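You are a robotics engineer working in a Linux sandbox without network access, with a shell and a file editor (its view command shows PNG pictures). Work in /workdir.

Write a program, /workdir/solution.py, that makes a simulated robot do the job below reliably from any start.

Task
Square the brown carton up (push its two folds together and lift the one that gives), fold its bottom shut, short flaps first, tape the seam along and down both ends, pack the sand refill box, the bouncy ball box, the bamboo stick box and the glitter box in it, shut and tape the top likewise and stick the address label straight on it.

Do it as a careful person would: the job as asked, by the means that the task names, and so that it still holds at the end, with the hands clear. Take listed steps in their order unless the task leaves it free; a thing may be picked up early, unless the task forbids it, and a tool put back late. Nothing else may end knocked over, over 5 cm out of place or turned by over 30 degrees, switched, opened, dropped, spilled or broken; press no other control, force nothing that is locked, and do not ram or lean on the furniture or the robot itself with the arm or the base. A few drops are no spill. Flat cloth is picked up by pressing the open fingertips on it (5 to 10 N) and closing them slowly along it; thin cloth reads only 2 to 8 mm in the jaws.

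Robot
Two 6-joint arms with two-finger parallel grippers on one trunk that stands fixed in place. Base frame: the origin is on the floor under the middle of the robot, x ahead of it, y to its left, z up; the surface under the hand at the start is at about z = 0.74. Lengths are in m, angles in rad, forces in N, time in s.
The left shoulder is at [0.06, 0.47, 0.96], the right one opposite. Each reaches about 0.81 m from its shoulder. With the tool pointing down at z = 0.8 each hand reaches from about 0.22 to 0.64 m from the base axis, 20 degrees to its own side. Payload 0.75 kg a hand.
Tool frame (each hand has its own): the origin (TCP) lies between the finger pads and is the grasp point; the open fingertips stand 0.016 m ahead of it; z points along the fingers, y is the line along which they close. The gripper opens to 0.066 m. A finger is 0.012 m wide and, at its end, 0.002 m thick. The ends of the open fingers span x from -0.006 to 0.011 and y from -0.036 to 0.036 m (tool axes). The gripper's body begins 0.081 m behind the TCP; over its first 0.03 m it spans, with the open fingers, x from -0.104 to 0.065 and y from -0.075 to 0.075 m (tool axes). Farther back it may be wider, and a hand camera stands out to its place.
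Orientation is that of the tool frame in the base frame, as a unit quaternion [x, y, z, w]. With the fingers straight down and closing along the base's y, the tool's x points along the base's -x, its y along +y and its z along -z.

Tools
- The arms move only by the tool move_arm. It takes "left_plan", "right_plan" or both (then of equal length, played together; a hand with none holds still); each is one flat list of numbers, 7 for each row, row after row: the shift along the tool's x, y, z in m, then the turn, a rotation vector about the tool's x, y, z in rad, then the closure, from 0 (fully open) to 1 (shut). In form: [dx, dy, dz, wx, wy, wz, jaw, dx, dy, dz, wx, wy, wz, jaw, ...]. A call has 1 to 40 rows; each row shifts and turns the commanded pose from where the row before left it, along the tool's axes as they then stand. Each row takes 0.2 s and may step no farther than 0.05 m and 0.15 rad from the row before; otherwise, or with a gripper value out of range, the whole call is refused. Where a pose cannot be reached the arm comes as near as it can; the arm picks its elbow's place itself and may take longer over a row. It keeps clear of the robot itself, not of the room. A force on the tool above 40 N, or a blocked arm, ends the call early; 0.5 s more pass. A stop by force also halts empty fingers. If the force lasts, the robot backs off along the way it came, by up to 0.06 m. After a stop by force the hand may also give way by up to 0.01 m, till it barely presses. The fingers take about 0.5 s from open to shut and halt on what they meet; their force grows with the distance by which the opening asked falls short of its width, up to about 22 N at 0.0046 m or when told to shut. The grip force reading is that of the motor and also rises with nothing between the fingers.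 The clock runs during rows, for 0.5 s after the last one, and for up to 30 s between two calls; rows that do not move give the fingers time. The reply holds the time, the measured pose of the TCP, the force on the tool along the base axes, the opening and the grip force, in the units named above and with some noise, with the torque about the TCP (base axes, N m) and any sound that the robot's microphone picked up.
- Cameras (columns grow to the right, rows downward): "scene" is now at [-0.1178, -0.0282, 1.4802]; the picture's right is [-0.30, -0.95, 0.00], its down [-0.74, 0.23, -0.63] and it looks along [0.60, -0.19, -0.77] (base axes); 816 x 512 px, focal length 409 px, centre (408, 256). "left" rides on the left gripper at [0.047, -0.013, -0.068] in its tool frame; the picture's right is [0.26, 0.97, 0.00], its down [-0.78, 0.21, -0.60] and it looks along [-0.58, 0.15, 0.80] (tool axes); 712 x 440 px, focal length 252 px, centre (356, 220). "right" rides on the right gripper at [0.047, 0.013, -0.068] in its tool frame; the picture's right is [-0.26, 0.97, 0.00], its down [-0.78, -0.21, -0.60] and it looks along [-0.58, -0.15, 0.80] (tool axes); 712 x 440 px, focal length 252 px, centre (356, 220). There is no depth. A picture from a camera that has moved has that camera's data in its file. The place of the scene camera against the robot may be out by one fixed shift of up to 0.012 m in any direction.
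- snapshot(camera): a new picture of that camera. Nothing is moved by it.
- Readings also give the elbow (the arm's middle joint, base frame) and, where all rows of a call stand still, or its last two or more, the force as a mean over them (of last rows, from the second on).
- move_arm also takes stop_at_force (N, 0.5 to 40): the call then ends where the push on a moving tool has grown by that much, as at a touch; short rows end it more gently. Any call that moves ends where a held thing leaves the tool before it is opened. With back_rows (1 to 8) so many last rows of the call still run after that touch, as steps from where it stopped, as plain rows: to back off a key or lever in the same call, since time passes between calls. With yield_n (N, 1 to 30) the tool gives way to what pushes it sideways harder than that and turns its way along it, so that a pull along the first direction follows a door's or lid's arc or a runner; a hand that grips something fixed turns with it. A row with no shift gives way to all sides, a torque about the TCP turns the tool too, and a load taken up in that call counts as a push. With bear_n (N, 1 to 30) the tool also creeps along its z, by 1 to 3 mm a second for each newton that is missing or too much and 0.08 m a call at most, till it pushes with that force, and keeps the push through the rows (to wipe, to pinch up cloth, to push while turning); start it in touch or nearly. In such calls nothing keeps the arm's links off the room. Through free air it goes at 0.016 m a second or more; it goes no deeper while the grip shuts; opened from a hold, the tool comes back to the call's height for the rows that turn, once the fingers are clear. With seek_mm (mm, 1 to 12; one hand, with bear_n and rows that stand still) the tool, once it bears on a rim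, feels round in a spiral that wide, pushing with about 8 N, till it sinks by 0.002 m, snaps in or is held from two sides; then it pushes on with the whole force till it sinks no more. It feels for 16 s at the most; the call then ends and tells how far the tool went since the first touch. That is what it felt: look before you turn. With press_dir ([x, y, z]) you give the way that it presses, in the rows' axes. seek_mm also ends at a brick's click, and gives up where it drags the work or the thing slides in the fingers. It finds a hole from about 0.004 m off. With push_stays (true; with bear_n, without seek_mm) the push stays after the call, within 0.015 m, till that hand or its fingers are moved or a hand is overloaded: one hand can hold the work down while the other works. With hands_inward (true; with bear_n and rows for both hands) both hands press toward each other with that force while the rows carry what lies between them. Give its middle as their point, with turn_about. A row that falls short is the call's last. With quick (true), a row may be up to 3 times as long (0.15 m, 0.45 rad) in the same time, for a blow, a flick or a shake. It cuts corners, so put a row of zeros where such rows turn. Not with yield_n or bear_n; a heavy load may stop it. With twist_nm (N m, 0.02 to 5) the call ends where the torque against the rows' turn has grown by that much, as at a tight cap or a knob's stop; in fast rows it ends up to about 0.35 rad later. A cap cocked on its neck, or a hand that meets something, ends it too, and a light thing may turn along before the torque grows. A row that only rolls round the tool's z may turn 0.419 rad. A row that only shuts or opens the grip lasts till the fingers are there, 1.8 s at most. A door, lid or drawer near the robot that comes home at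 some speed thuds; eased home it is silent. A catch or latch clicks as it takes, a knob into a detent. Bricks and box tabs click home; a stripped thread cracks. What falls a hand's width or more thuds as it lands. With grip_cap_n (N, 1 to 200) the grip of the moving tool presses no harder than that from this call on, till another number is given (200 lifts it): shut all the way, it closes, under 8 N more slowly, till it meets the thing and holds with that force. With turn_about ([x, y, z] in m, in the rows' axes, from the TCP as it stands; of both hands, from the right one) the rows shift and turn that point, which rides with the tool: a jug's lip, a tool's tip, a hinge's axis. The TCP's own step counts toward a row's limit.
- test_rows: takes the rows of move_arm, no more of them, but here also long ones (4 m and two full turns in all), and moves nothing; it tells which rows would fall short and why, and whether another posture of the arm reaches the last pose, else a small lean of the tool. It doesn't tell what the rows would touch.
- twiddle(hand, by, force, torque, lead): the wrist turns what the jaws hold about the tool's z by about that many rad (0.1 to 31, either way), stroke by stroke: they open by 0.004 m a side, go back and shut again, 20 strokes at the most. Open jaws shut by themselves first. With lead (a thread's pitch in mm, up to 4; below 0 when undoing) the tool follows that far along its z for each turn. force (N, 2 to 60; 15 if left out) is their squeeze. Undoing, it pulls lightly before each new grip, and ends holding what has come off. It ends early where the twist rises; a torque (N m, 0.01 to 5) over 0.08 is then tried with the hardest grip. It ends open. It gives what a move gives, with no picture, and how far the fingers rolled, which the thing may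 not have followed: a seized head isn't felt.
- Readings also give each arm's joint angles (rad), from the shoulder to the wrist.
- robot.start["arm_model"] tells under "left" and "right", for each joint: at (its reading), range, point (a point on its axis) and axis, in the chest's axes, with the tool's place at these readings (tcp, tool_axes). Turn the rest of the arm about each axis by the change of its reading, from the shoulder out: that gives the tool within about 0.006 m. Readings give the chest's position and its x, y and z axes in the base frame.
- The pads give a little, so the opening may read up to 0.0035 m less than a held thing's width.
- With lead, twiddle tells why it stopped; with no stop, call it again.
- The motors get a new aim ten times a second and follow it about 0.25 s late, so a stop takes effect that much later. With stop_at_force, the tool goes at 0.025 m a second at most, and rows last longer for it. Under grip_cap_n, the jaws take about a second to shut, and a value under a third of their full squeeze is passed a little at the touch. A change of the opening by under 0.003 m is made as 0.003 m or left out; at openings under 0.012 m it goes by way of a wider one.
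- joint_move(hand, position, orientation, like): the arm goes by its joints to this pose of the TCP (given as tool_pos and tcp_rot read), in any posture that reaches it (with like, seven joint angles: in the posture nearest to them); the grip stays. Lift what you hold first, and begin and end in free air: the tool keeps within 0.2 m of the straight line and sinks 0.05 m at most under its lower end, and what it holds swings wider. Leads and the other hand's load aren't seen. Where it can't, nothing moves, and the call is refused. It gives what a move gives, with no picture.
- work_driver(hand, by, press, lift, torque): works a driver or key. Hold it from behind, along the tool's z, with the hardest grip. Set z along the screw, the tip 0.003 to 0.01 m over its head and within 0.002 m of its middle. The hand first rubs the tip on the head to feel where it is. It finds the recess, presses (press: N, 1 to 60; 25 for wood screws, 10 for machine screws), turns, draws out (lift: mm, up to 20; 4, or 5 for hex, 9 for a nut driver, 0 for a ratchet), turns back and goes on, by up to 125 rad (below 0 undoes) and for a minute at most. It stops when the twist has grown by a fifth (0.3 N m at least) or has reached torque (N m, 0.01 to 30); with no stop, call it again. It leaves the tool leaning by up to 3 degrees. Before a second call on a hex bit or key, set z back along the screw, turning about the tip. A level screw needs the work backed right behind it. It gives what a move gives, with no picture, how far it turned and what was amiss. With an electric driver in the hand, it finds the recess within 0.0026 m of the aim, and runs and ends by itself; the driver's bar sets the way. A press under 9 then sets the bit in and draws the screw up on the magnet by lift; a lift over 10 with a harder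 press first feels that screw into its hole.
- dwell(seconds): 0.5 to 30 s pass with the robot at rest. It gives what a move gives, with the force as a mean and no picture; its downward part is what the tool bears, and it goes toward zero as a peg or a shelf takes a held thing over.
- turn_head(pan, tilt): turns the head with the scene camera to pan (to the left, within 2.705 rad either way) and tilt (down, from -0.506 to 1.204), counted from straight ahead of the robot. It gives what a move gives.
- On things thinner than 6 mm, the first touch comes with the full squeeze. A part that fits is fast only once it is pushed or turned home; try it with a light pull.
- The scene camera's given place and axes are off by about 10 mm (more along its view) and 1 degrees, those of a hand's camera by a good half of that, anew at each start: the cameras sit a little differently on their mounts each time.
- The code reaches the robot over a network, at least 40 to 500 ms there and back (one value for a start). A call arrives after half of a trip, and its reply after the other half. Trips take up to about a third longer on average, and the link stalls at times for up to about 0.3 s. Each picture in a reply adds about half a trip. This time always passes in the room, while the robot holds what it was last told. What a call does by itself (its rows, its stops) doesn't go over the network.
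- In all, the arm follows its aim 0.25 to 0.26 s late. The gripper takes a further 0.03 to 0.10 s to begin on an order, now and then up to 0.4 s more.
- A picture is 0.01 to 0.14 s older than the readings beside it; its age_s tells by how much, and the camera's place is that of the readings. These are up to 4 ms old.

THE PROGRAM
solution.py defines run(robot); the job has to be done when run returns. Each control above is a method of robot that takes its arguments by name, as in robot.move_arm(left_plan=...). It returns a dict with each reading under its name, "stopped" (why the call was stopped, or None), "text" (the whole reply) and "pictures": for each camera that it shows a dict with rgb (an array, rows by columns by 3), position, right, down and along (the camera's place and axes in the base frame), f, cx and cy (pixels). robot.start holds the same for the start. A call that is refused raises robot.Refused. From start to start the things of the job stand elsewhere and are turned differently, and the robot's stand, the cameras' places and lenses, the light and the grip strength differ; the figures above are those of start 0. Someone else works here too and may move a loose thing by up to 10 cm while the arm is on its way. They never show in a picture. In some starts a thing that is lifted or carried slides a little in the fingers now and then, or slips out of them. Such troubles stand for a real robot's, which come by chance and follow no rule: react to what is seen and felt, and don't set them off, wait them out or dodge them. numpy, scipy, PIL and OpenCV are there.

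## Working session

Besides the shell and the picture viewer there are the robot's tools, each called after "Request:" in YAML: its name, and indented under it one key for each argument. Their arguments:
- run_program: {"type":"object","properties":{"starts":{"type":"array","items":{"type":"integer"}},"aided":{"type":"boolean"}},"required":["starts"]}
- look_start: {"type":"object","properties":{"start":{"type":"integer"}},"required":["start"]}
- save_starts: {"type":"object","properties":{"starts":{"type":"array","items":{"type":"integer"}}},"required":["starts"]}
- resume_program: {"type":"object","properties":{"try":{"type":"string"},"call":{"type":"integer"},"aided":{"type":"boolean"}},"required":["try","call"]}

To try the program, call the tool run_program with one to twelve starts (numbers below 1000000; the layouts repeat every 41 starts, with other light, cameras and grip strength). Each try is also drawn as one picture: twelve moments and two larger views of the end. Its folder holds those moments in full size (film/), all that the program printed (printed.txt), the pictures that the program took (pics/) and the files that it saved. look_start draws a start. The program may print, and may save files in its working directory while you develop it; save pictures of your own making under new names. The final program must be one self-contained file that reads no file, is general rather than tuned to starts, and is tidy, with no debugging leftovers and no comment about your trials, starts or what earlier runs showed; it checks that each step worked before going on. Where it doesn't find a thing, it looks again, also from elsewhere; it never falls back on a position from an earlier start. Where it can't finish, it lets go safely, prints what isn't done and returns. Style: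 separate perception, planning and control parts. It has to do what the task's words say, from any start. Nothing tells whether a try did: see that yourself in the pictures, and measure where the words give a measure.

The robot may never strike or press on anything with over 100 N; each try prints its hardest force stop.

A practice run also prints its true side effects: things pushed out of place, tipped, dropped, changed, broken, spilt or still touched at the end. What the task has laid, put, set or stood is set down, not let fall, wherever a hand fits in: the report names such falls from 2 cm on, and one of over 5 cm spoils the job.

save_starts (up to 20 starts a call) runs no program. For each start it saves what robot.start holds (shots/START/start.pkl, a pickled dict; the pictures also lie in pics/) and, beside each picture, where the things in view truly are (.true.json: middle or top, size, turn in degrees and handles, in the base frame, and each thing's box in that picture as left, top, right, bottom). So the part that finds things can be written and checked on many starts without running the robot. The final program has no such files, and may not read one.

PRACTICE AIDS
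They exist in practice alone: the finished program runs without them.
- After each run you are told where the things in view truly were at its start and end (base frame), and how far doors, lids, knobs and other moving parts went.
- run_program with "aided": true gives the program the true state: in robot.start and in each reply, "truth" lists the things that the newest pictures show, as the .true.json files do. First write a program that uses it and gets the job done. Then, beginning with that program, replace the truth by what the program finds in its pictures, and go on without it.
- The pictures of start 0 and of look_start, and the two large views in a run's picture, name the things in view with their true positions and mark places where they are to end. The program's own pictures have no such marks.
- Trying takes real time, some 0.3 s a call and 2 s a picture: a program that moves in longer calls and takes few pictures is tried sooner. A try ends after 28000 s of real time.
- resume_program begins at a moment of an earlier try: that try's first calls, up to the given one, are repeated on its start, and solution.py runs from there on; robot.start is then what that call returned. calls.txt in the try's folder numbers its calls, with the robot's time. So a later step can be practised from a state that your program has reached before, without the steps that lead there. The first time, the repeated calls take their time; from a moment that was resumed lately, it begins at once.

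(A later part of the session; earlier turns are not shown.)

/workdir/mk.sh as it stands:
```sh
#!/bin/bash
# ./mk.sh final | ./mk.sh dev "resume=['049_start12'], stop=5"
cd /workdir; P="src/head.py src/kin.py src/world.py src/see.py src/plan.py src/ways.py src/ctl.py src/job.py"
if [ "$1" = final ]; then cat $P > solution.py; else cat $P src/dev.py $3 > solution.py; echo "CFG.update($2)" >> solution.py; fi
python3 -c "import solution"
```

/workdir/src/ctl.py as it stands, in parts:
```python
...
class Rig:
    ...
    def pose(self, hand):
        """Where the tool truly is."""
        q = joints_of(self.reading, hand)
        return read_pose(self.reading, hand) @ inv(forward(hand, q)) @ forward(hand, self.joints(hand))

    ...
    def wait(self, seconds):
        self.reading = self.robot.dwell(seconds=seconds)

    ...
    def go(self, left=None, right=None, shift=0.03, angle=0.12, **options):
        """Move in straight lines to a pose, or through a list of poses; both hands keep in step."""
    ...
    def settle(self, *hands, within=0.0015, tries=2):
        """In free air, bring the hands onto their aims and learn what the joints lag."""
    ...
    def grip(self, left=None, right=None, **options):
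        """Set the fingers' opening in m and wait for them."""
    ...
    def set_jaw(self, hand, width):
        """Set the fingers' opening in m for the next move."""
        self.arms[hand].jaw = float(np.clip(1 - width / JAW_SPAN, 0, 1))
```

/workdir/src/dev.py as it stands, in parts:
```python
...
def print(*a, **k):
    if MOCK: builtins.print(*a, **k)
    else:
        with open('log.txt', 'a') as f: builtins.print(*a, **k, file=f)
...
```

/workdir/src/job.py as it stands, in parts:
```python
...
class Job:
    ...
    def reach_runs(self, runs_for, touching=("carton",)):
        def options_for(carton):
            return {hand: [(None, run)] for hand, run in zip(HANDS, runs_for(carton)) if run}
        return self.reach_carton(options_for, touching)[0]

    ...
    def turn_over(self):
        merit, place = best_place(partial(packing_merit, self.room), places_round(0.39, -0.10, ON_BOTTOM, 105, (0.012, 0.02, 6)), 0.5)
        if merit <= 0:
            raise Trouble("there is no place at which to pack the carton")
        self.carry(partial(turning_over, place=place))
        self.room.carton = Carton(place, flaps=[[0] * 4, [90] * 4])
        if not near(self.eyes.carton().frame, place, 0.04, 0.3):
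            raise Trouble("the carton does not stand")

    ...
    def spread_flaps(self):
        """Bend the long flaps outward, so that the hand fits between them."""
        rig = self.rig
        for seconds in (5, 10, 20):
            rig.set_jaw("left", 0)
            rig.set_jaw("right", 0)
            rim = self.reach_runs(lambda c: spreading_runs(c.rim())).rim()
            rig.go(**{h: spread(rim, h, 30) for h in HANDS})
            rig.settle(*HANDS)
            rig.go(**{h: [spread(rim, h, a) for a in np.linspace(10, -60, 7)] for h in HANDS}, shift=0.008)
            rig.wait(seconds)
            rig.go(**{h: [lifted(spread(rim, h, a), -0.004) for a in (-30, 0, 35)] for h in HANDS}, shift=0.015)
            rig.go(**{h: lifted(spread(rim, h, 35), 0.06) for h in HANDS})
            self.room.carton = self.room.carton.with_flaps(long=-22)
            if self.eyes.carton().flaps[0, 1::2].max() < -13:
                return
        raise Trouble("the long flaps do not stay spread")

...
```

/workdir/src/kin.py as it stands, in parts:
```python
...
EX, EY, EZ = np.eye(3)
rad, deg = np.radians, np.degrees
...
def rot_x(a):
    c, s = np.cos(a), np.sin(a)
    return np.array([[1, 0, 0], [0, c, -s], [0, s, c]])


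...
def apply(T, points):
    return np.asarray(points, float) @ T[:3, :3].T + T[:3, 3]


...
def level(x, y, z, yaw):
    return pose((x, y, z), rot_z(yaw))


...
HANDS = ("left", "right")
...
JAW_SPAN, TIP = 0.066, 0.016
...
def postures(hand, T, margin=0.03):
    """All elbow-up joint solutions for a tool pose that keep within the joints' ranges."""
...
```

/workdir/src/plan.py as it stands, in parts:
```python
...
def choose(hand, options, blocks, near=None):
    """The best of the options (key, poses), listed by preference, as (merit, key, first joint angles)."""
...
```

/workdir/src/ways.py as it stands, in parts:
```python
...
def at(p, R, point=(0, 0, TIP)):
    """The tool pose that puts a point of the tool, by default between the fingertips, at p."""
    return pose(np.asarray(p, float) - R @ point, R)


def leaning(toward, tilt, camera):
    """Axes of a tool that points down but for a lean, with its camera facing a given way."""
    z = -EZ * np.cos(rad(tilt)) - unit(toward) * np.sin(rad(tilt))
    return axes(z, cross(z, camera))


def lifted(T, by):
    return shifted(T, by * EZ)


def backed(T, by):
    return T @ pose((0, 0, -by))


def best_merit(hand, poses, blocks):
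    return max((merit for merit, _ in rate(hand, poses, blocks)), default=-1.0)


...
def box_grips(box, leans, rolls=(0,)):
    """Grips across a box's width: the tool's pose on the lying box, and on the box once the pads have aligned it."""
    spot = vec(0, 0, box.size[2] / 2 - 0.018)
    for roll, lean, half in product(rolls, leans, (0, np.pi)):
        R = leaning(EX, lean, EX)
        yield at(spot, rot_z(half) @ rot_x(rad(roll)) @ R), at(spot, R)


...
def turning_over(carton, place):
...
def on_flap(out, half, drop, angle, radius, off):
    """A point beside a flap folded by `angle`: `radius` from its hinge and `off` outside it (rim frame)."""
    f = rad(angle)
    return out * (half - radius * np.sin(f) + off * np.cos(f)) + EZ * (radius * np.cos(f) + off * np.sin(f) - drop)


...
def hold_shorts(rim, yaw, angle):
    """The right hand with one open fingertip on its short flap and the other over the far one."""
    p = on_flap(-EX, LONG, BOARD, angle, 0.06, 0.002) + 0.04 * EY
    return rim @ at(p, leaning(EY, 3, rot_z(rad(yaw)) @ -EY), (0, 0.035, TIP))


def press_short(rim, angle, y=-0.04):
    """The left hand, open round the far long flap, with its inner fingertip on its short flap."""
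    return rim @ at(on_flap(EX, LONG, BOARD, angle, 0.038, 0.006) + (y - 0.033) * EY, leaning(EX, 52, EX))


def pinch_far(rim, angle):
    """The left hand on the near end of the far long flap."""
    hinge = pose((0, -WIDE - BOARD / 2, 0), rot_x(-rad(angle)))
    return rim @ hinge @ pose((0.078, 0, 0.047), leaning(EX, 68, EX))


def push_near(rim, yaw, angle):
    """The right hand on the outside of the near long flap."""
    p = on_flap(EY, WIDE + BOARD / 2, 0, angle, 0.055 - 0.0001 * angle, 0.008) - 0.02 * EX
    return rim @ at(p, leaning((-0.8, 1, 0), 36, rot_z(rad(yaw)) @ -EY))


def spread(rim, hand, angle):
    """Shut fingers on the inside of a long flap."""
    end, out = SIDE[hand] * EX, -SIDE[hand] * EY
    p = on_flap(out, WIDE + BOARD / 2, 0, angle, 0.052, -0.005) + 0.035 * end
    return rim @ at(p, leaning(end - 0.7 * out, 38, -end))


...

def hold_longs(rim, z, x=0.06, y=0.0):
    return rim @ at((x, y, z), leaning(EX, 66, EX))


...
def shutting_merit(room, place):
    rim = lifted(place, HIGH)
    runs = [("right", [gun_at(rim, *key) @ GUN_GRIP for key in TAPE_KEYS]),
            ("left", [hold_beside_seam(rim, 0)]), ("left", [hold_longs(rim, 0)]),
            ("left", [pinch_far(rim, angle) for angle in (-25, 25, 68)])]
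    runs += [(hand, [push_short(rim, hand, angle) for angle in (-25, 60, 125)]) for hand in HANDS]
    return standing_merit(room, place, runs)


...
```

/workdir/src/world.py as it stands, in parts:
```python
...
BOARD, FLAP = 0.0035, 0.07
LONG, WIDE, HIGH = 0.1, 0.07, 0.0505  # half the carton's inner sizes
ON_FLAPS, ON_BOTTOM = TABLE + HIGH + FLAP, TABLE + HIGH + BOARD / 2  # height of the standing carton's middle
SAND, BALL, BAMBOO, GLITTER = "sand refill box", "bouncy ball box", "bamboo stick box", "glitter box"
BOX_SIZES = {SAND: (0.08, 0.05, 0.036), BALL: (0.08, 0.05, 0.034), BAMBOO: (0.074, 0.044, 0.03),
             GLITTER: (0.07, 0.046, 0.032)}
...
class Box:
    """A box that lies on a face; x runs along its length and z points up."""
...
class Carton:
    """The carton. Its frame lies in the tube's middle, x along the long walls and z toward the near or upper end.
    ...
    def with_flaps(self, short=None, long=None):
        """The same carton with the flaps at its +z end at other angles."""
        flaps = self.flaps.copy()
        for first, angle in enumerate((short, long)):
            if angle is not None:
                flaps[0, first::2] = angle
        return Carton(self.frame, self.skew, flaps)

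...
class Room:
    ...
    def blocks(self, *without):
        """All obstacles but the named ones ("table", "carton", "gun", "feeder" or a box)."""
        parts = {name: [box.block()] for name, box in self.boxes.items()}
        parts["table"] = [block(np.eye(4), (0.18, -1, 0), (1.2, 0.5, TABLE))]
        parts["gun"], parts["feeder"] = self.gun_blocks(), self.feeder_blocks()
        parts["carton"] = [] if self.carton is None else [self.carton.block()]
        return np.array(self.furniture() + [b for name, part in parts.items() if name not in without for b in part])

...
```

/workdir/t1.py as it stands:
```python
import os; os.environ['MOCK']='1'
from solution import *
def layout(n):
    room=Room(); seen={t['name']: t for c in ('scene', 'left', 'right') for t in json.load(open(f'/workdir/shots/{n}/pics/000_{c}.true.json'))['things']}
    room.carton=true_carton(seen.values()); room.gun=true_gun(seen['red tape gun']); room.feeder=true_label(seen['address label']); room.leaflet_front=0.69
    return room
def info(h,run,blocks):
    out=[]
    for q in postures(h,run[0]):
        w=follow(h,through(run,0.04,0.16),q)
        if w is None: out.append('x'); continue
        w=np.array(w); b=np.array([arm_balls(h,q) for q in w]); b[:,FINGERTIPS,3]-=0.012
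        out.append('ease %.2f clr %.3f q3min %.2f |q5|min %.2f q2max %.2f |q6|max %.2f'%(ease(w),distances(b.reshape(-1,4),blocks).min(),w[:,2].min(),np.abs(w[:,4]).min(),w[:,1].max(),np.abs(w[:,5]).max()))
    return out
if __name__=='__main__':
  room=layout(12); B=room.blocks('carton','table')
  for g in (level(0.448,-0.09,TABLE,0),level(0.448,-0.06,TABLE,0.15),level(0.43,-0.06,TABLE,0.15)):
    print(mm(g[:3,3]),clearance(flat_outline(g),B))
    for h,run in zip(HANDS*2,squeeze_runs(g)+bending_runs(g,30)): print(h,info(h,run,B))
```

```bash
cd /workdir; cat > t5.py <<'EOF'
from t1 import *
room=layout(12); B=room.blocks('carton')
print(apply(hold_shorts(np.eye(4),0,90),[[0,0.035,TIP],[0,-0.035,TIP]]))
for z in (ON_FLAPS,ON_BOTTOM):
  for yaw in (126,133,140):
    rim=level(0.39,-0.11,z+HIGH,rad(yaw))
    for L in (45,52,58,64,68):
        def ps(a,y=-0.04): return rim @ at(on_flap(EX, LONG, BOARD, a, 0.038, 0.006) + (y - 0.033) * EY, leaning(EX, L, EX))
        run=[backed(ps(35,-0.05),0.07),ps(35,-0.05),ps(104),pinch_far(rim,0),pinch_far(rim,25),pinch_far(rim,68)]
        print(z,yaw,L,[[q.round(2)[3:].tolist() for q in postures('left',T)] for T in (run[2],run[3],run[5])],info('left',run,B))
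EOF
python3 t5.py | cut -c1-250
```

```text
[[-0.04   0.04  -0.001]
 [ 0.03   0.04  -0.001]]
0.8605 126 45 [[[0.01, 0.28, -0.01]], [[-0.02, -0.28, 0.02]], [[2.27, 0.88, -1.38], [-0.87, -0.88, 1.76]]] ['x']
0.8605 126 52 [[[0.03, 0.07, -0.03]], [[-0.02, -0.28, 0.02]], [[2.27, 0.88, -1.38], [-0.87, -0.88, 1.76]]] ['x']
0.8605 126 58 [[[-0.02, -0.11, 0.02]], [[-0.02, -0.28, 0.02]], [[2.27, 0.88, -1.38], [-0.87, -0.88, 1.76]]] ['x', 'ease -0.63 clr 0.076 q3min 1.79 |q5|min 0.02 q2max 0.58 |q6|max 1.76']
0.8605 126 64 [[[-0.01, -0.29, 0.01]], [[-0.02, -0.28, 0.02]], [[2.27, 0.88, -1.38], [-0.87, -0.88, 1.76]]] ['ease 0.32 clr 0.076 q3min 1.82 |q5|min 0.21 q2max 0.58 |q6|max 1.76']
0.8605 126 68 [[[-0.01, -0.41, 0.0]], [[-0.02, -0.28, 0.02]], [[2.27, 0.88, -1.38], [-0.87, -0.88, 1.76]]] ['ease 0.66 clr 0.076 q3min 1.82 |q5|min 0.28 q2max 0.58 |q6|max 1.76']
0.8605 133 45 [[[0.45, 0.3, -0.56], [-2.69, -0.3, 2.58]], [[2.53, 0.34, -2.63], [-0.61, -0.34, 0.51]], [[2.05, 0.96, -1.25], [-1.09, -0.96, 1.89]]] ['x', 'x']
0.8605 133 52 [[[1.17, 0.16, -1.28], [-1.98, -0.16, 1.86]], [[2.53, 0.34, -2.63], [-0.61, -0.34, 0.51]], [[2.05, 0.96, -1.25], [-1.09, -0.96, 1.89]]] ['x', 'x']
0.8605 133 58 [[[2.16, 0.2, -2.28], [-0.98, -0.2, 0.86]], [[2.53, 0.34, -2.63], [-0.61, -0.34, 0.51]], [[2.05, 0.96, -1.25], [-1.09, -0.96, 1.89]]] ['ease 0.06 clr 0.065 q3min 1.75 |q5|min 0.16 q2max 0.62 |q6|max 2.63', 'ease 0.06 clr 0.065 q3min 1.7
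0.8605 133 64 [[[2.57, 0.34, -2.69], [-0.57, -0.34, 0.45]], [[2.53, 0.34, -2.63], [-0.61, -0.34, 0.51]], [[2.05, 0.96, -1.25], [-1.09, -0.96, 1.89]]] ['ease 0.67 clr 0.065 q3min 1.75 |q5|min 0.28 q2max 0.62 |q6|max 2.69', 'ease 0.67 clr 0.065 q3min 1
0.8605 133 68 [[[2.69, 0.45, -2.81], [-0.45, -0.45, 0.33]], [[2.53, 0.34, -2.63], [-0.61, -0.34, 0.51]], [[2.05, 0.96, -1.25], [-1.09, -0.96, 1.89]]] ['ease 0.96 clr 0.065 q3min 1.75 |q5|min 0.34 q2max 0.62 |q6|max 2.81', 'ease 0.96 clr 0.065 q3min 1
0.8605 140 45 [[[0.73, 0.39, -0.96], [-2.41, -0.39, 2.18]], [[2.13, 0.46, -2.34], [-1.01, -0.46, 0.8]], [[1.87, 1.06, -1.13], [-1.28, -1.06, 2.01]]] ['ease 0.88 clr 0.056 q3min 1.64 |q5|min 0.33 q2max 0.67 |q6|max 2.34', 'ease 0.88 clr 0.056 q3min 1.
0.8605 140 52 [[[1.28, 0.31, -1.51], [-1.86, -0.31, 1.63]], [[2.13, 0.46, -2.34], [-1.01, -0.46, 0.8]], [[1.87, 1.06, -1.13], [-1.28, -1.06, 2.01]]] ['ease 0.82 clr 0.056 q3min 1.64 |q5|min 0.31 q2max 0.67 |q6|max 2.34', 'ease 0.82 clr 0.056 q3min 1.
0.8605 140 58 [[[1.81, 0.34, -2.05], [-1.33, -0.34, 1.1]], [[2.13, 0.46, -2.34], [-1.01, -0.46, 0.8]], [[1.87, 1.06, -1.13], [-1.28, -1.06, 2.01]]] ['ease 0.91 clr 0.056 q3min 1.64 |q5|min 0.33 q2max 0.67 |q6|max 2.34', 'ease 0.91 clr 0.056 q3min 1.6
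0.8605 140 64 [[[2.18, 0.45, -2.41], [-0.97, -0.45, 0.73]], [[2.13, 0.46, -2.34], [-1.01, -0.46, 0.8]], [[1.87, 1.06, -1.13], [-1.28, -1.06, 2.01]]] ['ease 1.31 clr 0.056 q3min 1.64 |q5|min 0.41 q2max 0.67 |q6|max 2.41', 'ease 1.31 clr 0.056 q3min 1.
0.8605 140 68 [[[2.33, 0.54, -2.57], [-0.81, -0.54, 0.58]], [[2.13, 0.46, -2.34], [-1.01, -0.46, 0.8]], [[1.87, 1.06, -1.13], [-1.28, -1.06, 2.01]]] ['ease 1.54 clr 0.056 q3min 1.64 |q5|min 0.46 q2max 0.67 |q6|max 2.57', 'ease 1.54 clr 0.056 q3min 1.
0.79225 126 45 [[[0.01, 0.11, -0.02]], [[-0.01, -0.47, 0.01]], [[2.35, 0.98, -1.52], [-0.79, -0.98, 1.62]]] ['x']
0.79225 126 52 [[[-0.02, -0.1, 0.02]], [[-0.01, -0.47, 0.01]], [[2.35, 0.98, -1.52], [-0.79, -0.98, 1.62]]] ['x', 'ease -0.59 clr 0.015 q3min 1.75 |q5|min 0.03 q2max 0.76 |q6|max 1.62']
0.79225 126 58 [[[-0.01, -0.28, 0.01]], [[-0.01, -0.47, 0.01]], [[2.35, 0.98, -1.52], [-0.79, -0.98, 1.62]]] ['ease 0.41 clr 0.015 q3min 1.79 |q5|min 0.23 q2max 0.76 |q6|max 1.62']
0.79225 126 64 [[[-0.0, -0.46, 0.0]], [[-0.01, -0.47, 0.01]], [[2.35, 0.98, -1.52], [-0.79, -0.98, 1.62]]] ['ease 1.33 clr 0.015 q3min 1.79 |q5|min 0.42 q2max 0.76 |q6|max 1.62']
0.79225 126 68 [[[-0.0, -0.58, 0.0]], [[-0.01, -0.47, 0.01]], [[2.35, 0.98, -1.52], [-0.79, -0.98, 1.62]]] ['ease 1.58 clr 0.015 q3min 1.79 |q5|min 0.47 q2max 0.76 |q6|max 1.62']
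0.79225 133 45 [[[0.92, 0.16, -1.05], [-2.22, -0.16, 2.1]], [[2.73, 0.51, -2.86], [-0.41, -0.51, 0.29]], [[2.13, 1.03, -1.4], [-1.01, -1.03, 1.75]]] ['x', 'x']
0.79225 133 52 [[[2.19, 0.19, -2.32], [-0.95, -0.19, 0.82]], [[2.73, 0.51, -2.86], [-0.41, -0.51, 0.29]], [[2.13, 1.03, -1.4], [-1.01, -1.03, 1.75]]] ['ease 0.02 clr 0.013 q3min 1.72 |q5|min 0.15 q2max 0.79 |q6|max 2.86', 'ease 0.02 clr 0.013 q3min 1
0.79225 133 58 [[[2.6, 0.33, -2.73], [-0.54, -0.33, 0.41]], [[2.73, 0.51, -2.86], [-0.41, -0.51, 0.29]], [[2.13, 1.03, -1.4], [-1.01, -1.03, 1.75]]] ['ease 0.69 clr 0.013 q3min 1.72 |q5|min 0.29 q2max 0.79 |q6|max 2.86', 'ease 0.69 clr 0.013 q3min 1.
0.79225 133 64 [[[2.75, 0.5, -2.88], [-0.39, -0.5, 0.26]], [[2.73, 0.51, -2.86], [-0.41, -0.51, 0.29]], [[2.13, 1.03, -1.4], [-1.01, -1.03, 1.75]]] ['ease 0.83 clr 0.013 q3min 1.72 |q5|min 0.45 q2max 0.79 |q6|max 2.88', 'ease 1.52 clr 0.013 q3min 1.7
0.79225 133 68 [[[2.8, 0.61, -2.94], [-0.34, -0.61, 0.2]], [[2.73, 0.51, -2.86], [-0.41, -0.51, 0.29]], [[2.13, 1.03, -1.4], [-1.01, -1.03, 1.75]]] ['ease 0.56 clr 0.013 q3min 1.72 |q5|min 0.51 q2max 0.79 |q6|max 2.94', 'ease 1.78 clr 0.013 q3min 1.7
0.79225 140 45 [[[1.14, 0.29, -1.39], [-2.0, -0.29, 1.75]], [[2.38, 0.58, -2.63], [-0.76, -0.58, 0.51]], [[1.93, 1.11, -1.28], [-1.21, -1.11, 1.86]]] ['ease 0.68 clr 0.013 q3min 1.62 |q5|min 0.29 q2max 0.83 |q6|max 2.63', 'ease 0.68 clr 0.013 q3min 1
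0.79225 140 52 [[[1.83, 0.31, -2.09], [-1.31, -0.31, 1.05]], [[2.38, 0.58, -2.63], [-0.76, -0.58, 0.51]], [[1.93, 1.11, -1.28], [-1.21, -1.11, 1.86]]] ['ease 0.75 clr 0.013 q3min 1.62 |q5|min 0.30 q2max 0.83 |q6|max 2.63', 'ease 0.75 clr 0.013 q3min 
0.79225 140 58 [[[2.21, 0.42, -2.47], [-0.93, -0.42, 0.67]], [[2.38, 0.58, -2.63], [-0.76, -0.58, 0.51]], [[1.93, 1.11, -1.28], [-1.21, -1.11, 1.86]]] ['ease 1.21 clr 0.013 q3min 1.62 |q5|min 0.39 q2max 0.83 |q6|max 2.63', 'ease 1.21 clr 0.013 q3min 
0.79225 140 64 [[[2.41, 0.56, -2.68], [-0.73, -0.56, 0.46]], [[2.38, 0.58, -2.63], [-0.76, -0.58, 0.51]], [[1.93, 1.11, -1.28], [-1.21, -1.11, 1.86]]] ['ease 1.86 clr 0.013 q3min 1.62 |q5|min 0.53 q2max 0.83 |q6|max 2.68', 'ease 1.90 clr 0.013 q3min 
0.79225 140 68 [[[2.49, 0.66, -2.76], [-0.65, -0.66, 0.38]], [[2.38, 0.58, -2.63], [-0.76, -0.58, 0.51]], [[1.93, 1.11, -1.28], [-1.21, -1.11, 1.86]]] ['ease 1.43 clr 0.013 q3min 1.62 |q5|min 0.58 q2max 0.83 |q6|max 2.76', 'ease 1.95 clr 0.013 q3min 
```

```bash
cd /workdir; python3 - <<'EOF'
p='src/ways.py'; s=open(p).read()
s=s.replace("on_flap(EX, LONG, BOARD, angle, 0.038, 0.006) + (y - 0.033) * EY, leaning(EX, 52, EX))","on_flap(EX, LONG, BOARD, angle, 0.038, 0.009) + (y - 0.033) * EY, leaning(EX, 65, EX))")
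s=s.replace('''("left", [pinch_far(rim, angle) for angle in (-25, 25, 68)])]''','''("left", [press_short(rim, 35), press_short(rim, 106)] + [pinch_far(rim, angle) for angle in (-25, 25, 68)])]''')
open(p,'w').write(s)
EOF
./mk.sh dev "stop=None";  time timeout 600 python3 mock.py 12 21 24 3 5 | cut -c1-400
```

```text
12 t 674 2:low merit {'left': 1.0, 'right': 0.3} | 3:jump left | 9:low merit {'right': 0.42} | 9:low merit {'right': 0.16}
21 t 681 2:low merit {'left': 1.0, 'right': 0.28} | 3:jump left | 9:low merit {'right': 0.42} | 9:low merit {'right': 0.16}
24 t 677 2:low merit {'left': 1.0, 'right': 0.3} | 3:jump left | 9:low merit {'right': 0.42} | 9:low merit {'right': 0.16}
3 t 691 2:dragged right [445 -90 740] -10 | 3:jump left | 9:low merit {'right': 0.42} | 9:low merit {'right': 0.14}
5 t 683 2:dragged right [445 -60 740] -10 | 3:jump left | 9:low merit {'right': 0.42} | 9:low merit {'right': 0.14}
real	0m26.343s
user	0m26.091s
sys	0m0.168s
```

```bash
cd /workdir; ./mk.sh dev "resume=['051_start12'],verbose={14:2},extra=True"
```

```text
(no output)
```

Request:
resume_program:
  try: "051_start12"
  call: 241
  aided: true

```text
start 12: the program ran to its end; ended at 446 s after 46 calls; force stops 0; side effects: order sand is still touched; order sticks is still touched; order balls is still touched; order glitter is still touched; picture: runs/053_start12/film.png
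truly, at the start (base frame, m): brown carton middle [0.448, -0.09, 0.742], turned -90.0 degrees; sand refill box middle [0.334, 0.169, 0.758], turned -137.0 degrees; brown carton inside top [0.403, -0.09, 0.813], turned -90.0 degrees; bouncy ball box middle [0.451, 0.213, 0.757], turned 78.0 degrees; bamboo stick box middle [0.372, 0.082, 0.755], turned -92.0 degrees; glitter box middle [0.512, 0.047, 0.756], turned 73.0 degrees; address label middle [0.608, 0.13, 0.815], turned -90.0 degrees; brown carton back wall middle [0.448, -0.23, 0.751], turned to 178.0 degrees (shut 90.0, open 0.0); brown carton back bottom flap middle [0.362, -0.23, 0.751], turned to 0.0 degrees (shut 90.0, open 0.0); brown carton back top flap middle [0.534, -0.23, 0.751], turned to 0.0 degrees (shut 90.0, open 0.0); brown carton front bottom flap middle [0.362, -0.09, 0.742], turned to 0.0 degrees (shut 90.0, open 0.0); brown carton left wall middle [0.448, -0.06, 0.748], turned to 2.0 degrees (shut 90.0, open 0.0); brown carton left bottom flap middle [0.366, -0.06, 0.748], turned to 0.0 degrees (shut 90.0, open 0.0); brown carton front top flap middle [0.534, -0.09, 0.742], turned to 0.0 degrees (shut 90.0, open 0.0); brown carton left top flap middle [0.53, -0.06, 0.748], turned to 0.0 degrees (shut 90.0, open 0.0); red tape gun middle [0.472, -0.453, 0.769], turned 5.0 degrees
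truly, at the end (base frame, m): brown carton middle [0.426, -0.069, 0.792], turned -125.0 degrees; sand refill box middle [-0.013, 0.052, 0.851], turned -179.0 degrees; brown carton inside top [0.367, -0.028, 0.748], turned -125.0 degrees; bouncy ball box middle [-0.013, -0.05, 0.85], turned 0.0 degrees; bamboo stick box middle [0.07, 0.056, 0.848], turned 0.0 degrees; glitter box middle [0.07, -0.05, 0.849], turned 0.0 degrees; address label middle [0.608, 0.13, 0.815], turned -90.0 degrees; brown carton front top flap middle [0.427, -0.07, 0.879], turned to -1.4 degrees (shut 90.0, open 0.0); brown carton right top flap middle [0.305, -0.116, 0.874], turned to -11.3 degrees (shut 90.0, open 0.0); brown carton left top flap middle [0.428, 0.058, 0.875], turned to -4.1 degrees (shut 90.0, open 0.0); brown carton back top flap middle [0.309, 0.015, 0.879], turned to -1.5 degrees (shut 90.0, open 0.0); brown carton right wall middle [0.309, -0.11, 0.792], turned to 90.4 degrees (shut 90.0, open 0.0); brown carton left wall middle [0.426, 0.056, 0.792], turned to 90.4 degrees (shut 90.0, open 0.0); brown carton back wall middle [0.309, 0.015, 0.792], turned to 89.6 degrees (shut 90.0, open 0.0); brown carton left bottom flap middle [0.405, 0.027, 0.745], turned to 89.7 degrees (shut 90.0, open 0.0); brown carton front bottom flap middle [0.397, -0.049, 0.742], turned to 90.0 degrees (shut 90.0, open 0.0)
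truly, parts that move: brown carton back wall turns from 90 (shut) to 0 (open) degrees: 178 at the start, 89.3 to 178 on the way, 89.6 at the end; brown carton back bottom flap turns from 90 (shut) to 0 (open) degrees: 0 at the start, 0 to 90.2 on the way, 90.1 at the end; brown carton back top flap turns from 90 (shut) to 0 (open) degrees: 0 at the start, -8.7 to 0.2 on the way, -1.5 at the end; brown carton front bottom flap turns from 90 (shut) to 0 (open) degrees: 0 at the start, 0 to 90.2 on the way, 90 at the end; brown carton left wall turns from 90 (shut) to 0 (open) degrees: 2 at the start, 2 to 90.7 on the way, 90.4 at the end; brown carton left bottom flap turns from 90 (shut) to 0 (open) degrees: 0 at the start, 0 to 89.9 on the way, 89.7 at the end; brown carton front top flap turns from 90 (shut) to 0 (open) degrees: 0 at the start, -8.2 to 1.3 on the way, -1.4 at the end; brown carton left top flap turns from 90 (shut) to 0 (open) degrees: 0 at the start, -14.5 to 0 on the way, -4.1 at the end
```

```bash
cd /workdir; d=$(ls -d runs/* | tail -n 1); echo $d; cut -c1-250 $d/log.txt | sed 's/ l\[.*\]o[0-9]* r\[.*\]o[0-9]*$//' | grep -v 'rip$'
```

```text
runs/053_start12
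## 8 spread the top flaps: t355 call 241 pics 0 real 0
t366 carton at[396 -98 793] yaw105 up1.00 th91 fl[-0 0 -0 1]
t382 carton at[380 -83 793] yaw88 up1.00 th91 fl[-2 -2 -1 -1]
t392 carton at[380 -84 793] yaw88 up1.00 th91 fl[-2 -2 -1 -1]
t413 carton at[372 -56 793] yaw71 up1.00 th90 fl[-3 -2 -7 -1]
t415 carton at[372 -56 793] yaw71 up1.00 th90 fl[-3 -2 -7 -1]
t446 carton at[367 -27 793] yaw55 up1.00 th90 fl[-4 -2 -11 -1]
!! TROUBLE t446 spread the top flaps the long flaps do not stay spread ['spread_flaps:1366']
```

```bash
cd /workdir; python3 - <<'EOF'
p='src/ways.py'; s=open(p).read()
a=s.index('def pinch_far('); b=s.index('def push_near(')
s=s[:a]+'''def pinch_far(rim, angle, x=0.078, lean=68):
    """The left hand on the far long flap, by default at its near end."""
    hinge = pose((0, -WIDE - BOARD / 2, 0), rot_x(-rad(angle)))
    return rim @ hinge @ pose((x, 0, 0.047), leaning(EX, lean, EX)) @ pose((0, 0, -TIP * (lean < 60)))


'''+s[b:]
a=s.index('def spread(rim'); b=s.index('def hold_longs(')
s=s[:a]+'''def spread_far(rim, angle):
    """The left hand on the upper edge of the far long flap."""
    return on_far_hinge(rim, angle) @ at((0.03, 0, 0.048), leaning(EX, 50, EX))


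def spread_near(rim, angle):
    """The right hand's shut fingers on the inside of the near long flap."""
    return rim @ at(on_flap(EY, WIDE + BOARD / 2, 0, angle, 0.052, -0.005) - 0.035 * EX, leaning((-1, -0.7, 0), 38, EX))


def spreading_runs(rim, far_angle=0):
    far, own = partial(spread_far, rim), partial(spread_near, rim)
    return ([backed(far(far_angle), 0.07), far(far_angle), far(-58), backed(far(-25), 0.07)],
            [lifted(own(35), 0.06), own(35), own(-60)])


'''+s[b:]
a=s.index('def pinch_far('); b=s.index('def push_near(')
s=s[:a]+'''def on_far_hinge(rim, angle):
    return rim @ pose((0, -WIDE - BOARD / 2, 0), rot_x(-rad(angle)))


def pinch_far(rim, angle):
    """The left hand on the near end of the far long flap."""
    return on_far_hinge(rim, angle) @ pose((0.078, 0, 0.047), leaning(EX, 68, EX))


'''+s[b:]
open(p,'w').write(s)
p='src/job.py'; s=open(p).read()
a=s.index('        for seconds in (5, 10, 20):'); b=s.index('            self.room.carton = self.room.carton.with_flaps(long=-22)')
s=s[:a]+'''        for seconds in (4, 10, 20):
            rig.set_jaw("left", 0.04)
            rig.set_jaw("right", 0)
            carton = self.reach_runs(lambda c: spreading_runs(c.rim(), c.flaps[0, 3]))
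            far, own, first = partial(spread_far, carton.rim()), partial(spread_near, carton.rim()), carton.flaps[0, 3]
            rig.go(left=backed(far(first), 0.05), right=own(30))
            rig.settle(*HANDS)
            rig.go(left=far(first), right=own(12), shift=0.015)
            rig.grip(left=0)
            shares = np.linspace(0, 1, 8)
            rig.go(left=[far(first - s * (58 + first)) for s in shares], right=[own(5 - 65 * s) for s in shares], shift=0.008)
            rig.wait(seconds)
            rig.go(left=[far(-42), far(-25), far(-25)], right=[lifted(own(a), -0.003) for a in (-42, -20, 35)], shift=0.015)
            rig.grip(left=0.03)
            rig.go(left=backed(far(-25), 0.07), right=lifted(own(35), 0.06))
'''+s[b:]
open(p,'w').write(s)
EOF
./mk.sh dev "stop=None";  time timeout 600 python3 mock.py 12 3 5 | cut -c1-400; ./mk.sh dev "resume=['051_start12'],verbose={14:2},extra=True"
```

```text
12 t 673 2:low merit {'left': 1.0, 'right': 0.3} | 3:jump left | 9:low merit {'right': 0.42} | 9:low merit {'right': 0.16}
3 t 690 2:dragged right [445 -90 740] -10 | 3:jump left | 9:low merit {'right': 0.42} | 9:low merit {'right': 0.14}
5 t 682 2:dragged right [445 -60 740] -10 | 3:jump left | 9:low merit {'right': 0.42} | 9:low merit {'right': 0.14}
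real	0m12.288s
user	0m12.422s
sys	0m0.062s
```

Request:
resume_program:
  try: "051_start12"
  call: 241
  aided: true

```text
start 12: the program ran to its end; ended at 355 s after 0 calls; force stops 0; side effects: order sand is still touched; order sticks is still touched; order balls is still touched; order glitter is still touched; picture: runs/054_start12/film.png
truly, at the start (base frame, m): brown carton middle [0.448, -0.09, 0.742], turned -90.0 degrees; sand refill box middle [0.334, 0.169, 0.758], turned -137.0 degrees; brown carton inside top [0.403, -0.09, 0.813], turned -90.0 degrees; bouncy ball box middle [0.451, 0.213, 0.757], turned 78.0 degrees; bamboo stick box middle [0.372, 0.082, 0.755], turned -92.0 degrees; glitter box middle [0.512, 0.047, 0.756], turned 73.0 degrees; address label middle [0.608, 0.13, 0.815], turned -90.0 degrees; brown carton back wall middle [0.448, -0.23, 0.751], turned to 178.0 degrees (shut 90.0, open 0.0); brown carton back bottom flap middle [0.362, -0.23, 0.751], turned to 0.0 degrees (shut 90.0, open 0.0); brown carton back top flap middle [0.534, -0.23, 0.751], turned to 0.0 degrees (shut 90.0, open 0.0); brown carton front bottom flap middle [0.362, -0.09, 0.742], turned to 0.0 degrees (shut 90.0, open 0.0); brown carton left wall middle [0.448, -0.06, 0.748], turned to 2.0 degrees (shut 90.0, open 0.0); brown carton left bottom flap middle [0.366, -0.06, 0.748], turned to 0.0 degrees (shut 90.0, open 0.0); brown carton front top flap middle [0.534, -0.09, 0.742], turned to 0.0 degrees (shut 90.0, open 0.0); brown carton left top flap middle [0.53, -0.06, 0.748], turned to 0.0 degrees (shut 90.0, open 0.0); red tape gun middle [0.472, -0.453, 0.769], turned 5.0 degrees
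truly, at the end (base frame, m): brown carton middle [0.466, -0.081, 0.792], turned -75.0 degrees; sand refill box middle [-0.013, 0.052, 0.851], turned -179.0 degrees; bouncy ball box middle [-0.013, -0.05, 0.85], turned 0.0 degrees; bamboo stick box middle [0.07, 0.056, 0.848], turned 0.0 degrees; glitter box middle [0.07, -0.05, 0.849], turned 0.0 degrees; address label middle [0.608, 0.13, 0.815], turned -90.0 degrees; brown carton right wall middle [0.423, -0.197, 0.792], turned to 90.7 degrees (shut 90.0, open 0.0); brown carton left wall middle [0.37, 0.0, 0.792], turned to 90.7 degrees (shut 90.0, open 0.0); brown carton right top flap middle [0.423, -0.197, 0.875], turned to -0.0 degrees (shut 90.0, open 0.0); brown carton left top flap middle [0.37, 0.0, 0.875], turned to -0.0 degrees (shut 90.0, open 0.0); brown carton left bottom flap middle [0.379, -0.035, 0.746], turned to 89.9 degrees (shut 90.0, open 0.0); brown carton right bottom flap middle [0.414, -0.162, 0.746], turned to 89.9 degrees (shut 90.0, open 0.0); brown carton back wall middle [0.327, -0.116, 0.792], turned to 89.3 degrees (shut 90.0, open 0.0); brown carton back top flap middle [0.327, -0.116, 0.879], turned to 0.2 degrees (shut 90.0, open 0.0); brown carton front top flap middle [0.465, -0.081, 0.879], turned to 1.3 degrees (shut 90.0, open 0.0); brown carton back bottom flap middle [0.361, -0.107, 0.742], turned to 90.2 degrees (shut 90.0, open 0.0)
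truly, parts that move: brown carton back wall turns from 90 (shut) to 0 (open) degrees: 178 at the start, 89.3 to 178 on the way, 89.3 at the end; brown carton back bottom flap turns from 90 (shut) to 0 (open) degrees: 0 at the start, 0 to 90.2 on the way, 90.2 at the end; brown carton back top flap turns from 90 (shut) to 0 (open) degrees: 0 at the start, 0 to 0.2 on the way, 0.2 at the end; brown carton front bottom flap turns from 90 (shut) to 0 (open) degrees: 0 at the start, 0 to 0 on the way, 0 at the end; brown carton left wall turns from 90 (shut) to 0 (open) degrees: 2 at the start, 2 to 90.7 on the way, 90.7 at the end; brown carton left bottom flap turns from 90 (shut) to 0 (open) degrees: 0 at the start, 0 to 89.9 on the way, 89.9 at the end; brown carton front top flap turns from 90 (shut) to 0 (open) degrees: 0 at the start, 0 to 1.3 on the way, 1.3 at the end; brown carton left top flap turns from 90 (shut) to 0 (open) degrees: 0 at the start, 0 to 0 on the way, -0 at the end
```

```bash
cd /workdir; d=$(ls -d runs/* | tail -n 1); echo $d; cut -c1-250 $d/log.txt | sed 's/ l\[.*\]o[0-9]* r\[.*\]o[0-9]*$//' | grep -v 'rip$'
```

```text
runs/054_start12
## 8 spread the top flaps: t355 call 241 pics 0 real 0
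!! TROUBLE t355 spread the top flaps the left hand cannot work at [0.48 0.02 0.94] ['spread_flaps:1364', 'reach_runs:1116', 'reach_carton:1107', 'reach:1101', 'begin:1021']
```

```bash
cd /workdir; cat > t5.py <<'EOF'
from t1 import *
room=layout(12); B=room.blocks('carton')
for x,y,yaw in [(0.397,-0.099,105),(0.38,-0.08,105),(0.39,-0.1,115),(0.39,-0.1,124),(0.39,-0.11,133)]:
    rim=level(x,y,ON_BOTTOM+HIGH,rad(yaw))
    for L,a in ((50,-58),(50,-48),(60,-58),(60,-48)):
        far=lambda a: on_far_hinge(rim, a) @ at((0.03, 0, 0.048), leaning(EX, L, EX))
        print(x,y,yaw,L,a,info('left',[backed(far(0),0.07),far(0),far(a),backed(far(-25),0.07)],B)[:1])
    print('   right',info('right',spreading_runs(rim)[1],B)[:1])
    room.carton=Carton(level(0.398,-0.106,ON_FLAPS,rad(139)),flaps=[[90]*4,[0]*4])
    print('   turn',[round(choose(h,o,B)[0],2) for h,o in turning_over(room.carton,lifted(rim,-HIGH)).items()])
    bx=Box(np.eye(4),BOX_SIZES[SAND]); held=next(box_grips(bx,(-14,)))[1]
    print('   pack',[round(best_merit('right',[lifted(P,0.16),P],room.blocks('carton','table')),2) for end in (1,-1) for P in [lifted(rim,-HIGH)@level(end*0.046,0,2*BOARD-HIGH+0.018,np.pi*(end<0))@held]])
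EOF
python3 t5.py | cut -c1-250
```

```text
0.397 -0.099 105 50 -58 ['x']
0.397 -0.099 105 50 -48 ['ease 0.36 clr 0.045 q3min 0.68 |q5|min 0.51 q2max 1.12 |q6|max 1.24']
0.397 -0.099 105 60 -58 ['ease 0.66 clr 0.014 q3min 0.90 |q5|min 0.46 q2max 1.09 |q6|max 1.86']
0.397 -0.099 105 60 -48 ['ease 1.01 clr 0.034 q3min 1.00 |q5|min 0.46 q2max 1.00 |q6|max 1.86']
   right ['ease 1.78 clr 0.107 q3min 1.39 |q5|min 1.24 q2max 0.55 |q6|max 1.85']
   turn [np.float64(0.4), np.float64(0.48)]
   pack [1.0, 1.0]
0.38 -0.08 105 50 -58 ['ease 0.59 clr 0.020 q3min 0.81 |q5|min 0.47 q2max 1.10 |q6|max 1.33']
0.38 -0.08 105 50 -48 ['ease 0.89 clr 0.044 q3min 0.95 |q5|min 0.47 q2max 0.99 |q6|max 1.33']
0.38 -0.08 105 60 -58 ['ease 1.15 clr 0.016 q3min 1.10 |q5|min 0.46 q2max 0.99 |q6|max 1.96']
0.38 -0.08 105 60 -48 ['ease 1.38 clr 0.036 q3min 1.19 |q5|min 0.46 q2max 0.91 |q6|max 1.96']
   right ['ease 1.83 clr 0.094 q3min 1.41 |q5|min 1.21 q2max 0.54 |q6|max 1.89']
   turn [np.float64(0.4), np.float64(0.48)]
   pack [1.0, 1.0]
0.39 -0.1 115 50 -58 ['ease 0.72 clr 0.026 q3min 1.11 |q5|min 0.29 q2max 0.96 |q6|max 1.07']
0.39 -0.1 115 50 -48 ['ease 0.72 clr 0.049 q3min 1.18 |q5|min 0.29 q2max 0.87 |q6|max 1.07']
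0.39 -0.1 115 60 -58 ['ease 0.57 clr 0.031 q3min 1.32 |q5|min 0.26 q2max 0.89 |q6|max 2.13']
0.39 -0.1 115 60 -48 ['ease 0.57 clr 0.048 q3min 1.38 |q5|min 0.26 q2max 0.82 |q6|max 2.13']
   right ['ease 1.56 clr 0.114 q3min 1.28 |q5|min 1.36 q2max 0.61 |q6|max 1.75']
   turn [np.float64(0.22), np.float64(0.48)]
   pack [1.0, 1.0]
0.39 -0.1 124 50 -58 ['ease 0.04 clr 0.048 q3min 1.41 |q5|min 0.16 q2max 0.81 |q6|max 1.11']
0.39 -0.1 124 50 -48 ['ease 0.04 clr 0.067 q3min 1.45 |q5|min 0.16 q2max 0.74 |q6|max 1.11']
0.39 -0.1 124 60 -58 ['ease 0.04 clr 0.059 q3min 1.57 |q5|min 0.16 q2max 0.77 |q6|max 2.85']
0.39 -0.1 124 60 -48 ['ease 0.04 clr 0.072 q3min 1.60 |q5|min 0.16 q2max 0.71 |q6|max 2.85']
   right ['ease 1.26 clr 0.127 q3min 1.13 |q5|min 1.48 q2max 0.69 |q6|max 1.66']
   turn [-inf, np.float64(0.48)]
   pack [1.0, 1.0]
0.39 -0.11 133 50 -58 ['x']
0.39 -0.11 133 50 -48 ['x']
0.39 -0.11 133 60 -58 ['x']
0.39 -0.11 133 60 -48 ['x']
   right ['ease 1.01 clr 0.131 q3min 1.00 |q5|min 1.58 q2max 0.75 |q6|max 1.54']
   turn [np.float64(-0.99), np.float64(0.33)]
   pack [1.0, 1.0]
```

```bash
cd /workdir; sed -i 's/at((0.03, 0, 0.048), leaning(EX, 50, EX))/at((0.03, 0, 0.049), leaning(EX, 55, EX))/; s/far(-58)/far(-53)/' src/ways.py; sed -i 's/s \* (58 + first)/s * (53 + first)/; s/own(5 - 65 \* s)/own(5 - 62 * s)/; s/for seconds in (4, 10, 20):/for seconds in (6, 12, 20):/; s/places_round(0.39, -0.10, ON_BOTTOM, 105/places_round(0.38, -0.085, ON_BOTTOM, 105/' src/job.py; ./mk.sh dev "stop=None";  time timeout 600 python3 mock.py 12 3 5 | cut -c1-400; ./mk.sh dev "resume=['051_start12'],verbose={14:2},extra=True"
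```

```text
12 t 676 2:low merit {'left': 1.0, 'right': 0.3} | 3:jump left | 9:low merit {'right': 0.42} | 9:low merit {'right': 0.16}
3 t 692 2:dragged right [445 -90 740] -10 | 3:jump left | 9:low merit {'right': 0.42} | 9:low merit {'right': 0.14}
5 t 684 2:dragged right [445 -60 740] -10 | 3:jump left | 9:low merit {'right': 0.42} | 9:low merit {'right': 0.14}
real	0m13.274s
user	0m13.394s
sys	0m0.073s
```

Request:
resume_program:
  try: "051_start12"
  call: 241
  aided: true

```text
start 12: the program ran to its end; ended at 725 s after 241 calls; force stops 0; side effects: none; picture: runs/055_start12/film.png
truly, at the start (base frame, m): brown carton middle [0.448, -0.09, 0.742], turned -90.0 degrees; sand refill box middle [0.334, 0.169, 0.758], turned -137.0 degrees; brown carton inside top [0.403, -0.09, 0.813], turned -90.0 degrees; bouncy ball box middle [0.451, 0.213, 0.757], turned 78.0 degrees; bamboo stick box middle [0.372, 0.082, 0.755], turned -92.0 degrees; glitter box middle [0.512, 0.047, 0.756], turned 73.0 degrees; address label middle [0.608, 0.13, 0.815], turned -90.0 degrees; brown carton back wall middle [0.448, -0.23, 0.751], turned to 178.0 degrees (shut 90.0, open 0.0); brown carton back bottom flap middle [0.362, -0.23, 0.751], turned to 0.0 degrees (shut 90.0, open 0.0); brown carton back top flap middle [0.534, -0.23, 0.751], turned to 0.0 degrees (shut 90.0, open 0.0); brown carton front bottom flap middle [0.362, -0.09, 0.742], turned to 0.0 degrees (shut 90.0, open 0.0); brown carton left wall middle [0.448, -0.06, 0.748], turned to 2.0 degrees (shut 90.0, open 0.0); brown carton left bottom flap middle [0.366, -0.06, 0.748], turned to 0.0 degrees (shut 90.0, open 0.0); brown carton front top flap middle [0.534, -0.09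, 0.742], turned to 0.0 degrees (shut 90.0, open 0.0); brown carton left top flap middle [0.53, -0.06, 0.748], turned to 0.0 degrees (shut 90.0, open 0.0); red tape gun middle [0.472, -0.453, 0.769], turned 5.0 degrees
truly, at the end (base frame, m): brown carton middle [0.403, 0.059, 0.792], turned -62.0 degrees; address label middle [0.332, 0.03, 0.845], turned -155.0 degrees; red tape gun middle [0.477, -0.459, 0.769], turned 2.0 degrees; brown carton right top flap middle [0.371, -0.032, 0.839], turned to 89.7 degrees (shut 90.0, open 0.0); brown carton back top flap middle [0.307, 0.01, 0.843], turned to 89.9 degrees (shut 90.0, open 0.0)
truly, parts that move: brown carton back wall turns from 90 (shut) to 0 (open) degrees: 178 at the start, 89.2 to 178 on the way, 89.2 at the end; brown carton back bottom flap turns from 90 (shut) to 0 (open) degrees: 0 at the start, 0 to 90.2 on the way, 90 at the end; brown carton back top flap turns from 90 (shut) to 0 (open) degrees: 0 at the start, -32 to 90.2 on the way, 89.9 at the end; brown carton front bottom flap turns from 90 (shut) to 0 (open) degrees: 0 at the start, 0 to 90.1 on the way, 90 at the end; brown carton left wall turns from 90 (shut) to 0 (open) degrees: 2 at the start, 2 to 90.8 on the way, 90.8 at the end; brown carton left bottom flap turns from 90 (shut) to 0 (open) degrees: 0 at the start, 0 to 89.9 on the way, 89.7 at the end; brown carton front top flap turns from 90 (shut) to 0 (open) degrees: 0 at the start, -54.3 to 90.3 on the way, 89.9 at the end; brown carton left top flap turns from 90 (shut) to 0 (open) degrees: 0 at the start, 0 to 110.4 on the way, 89.7 at the end
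```

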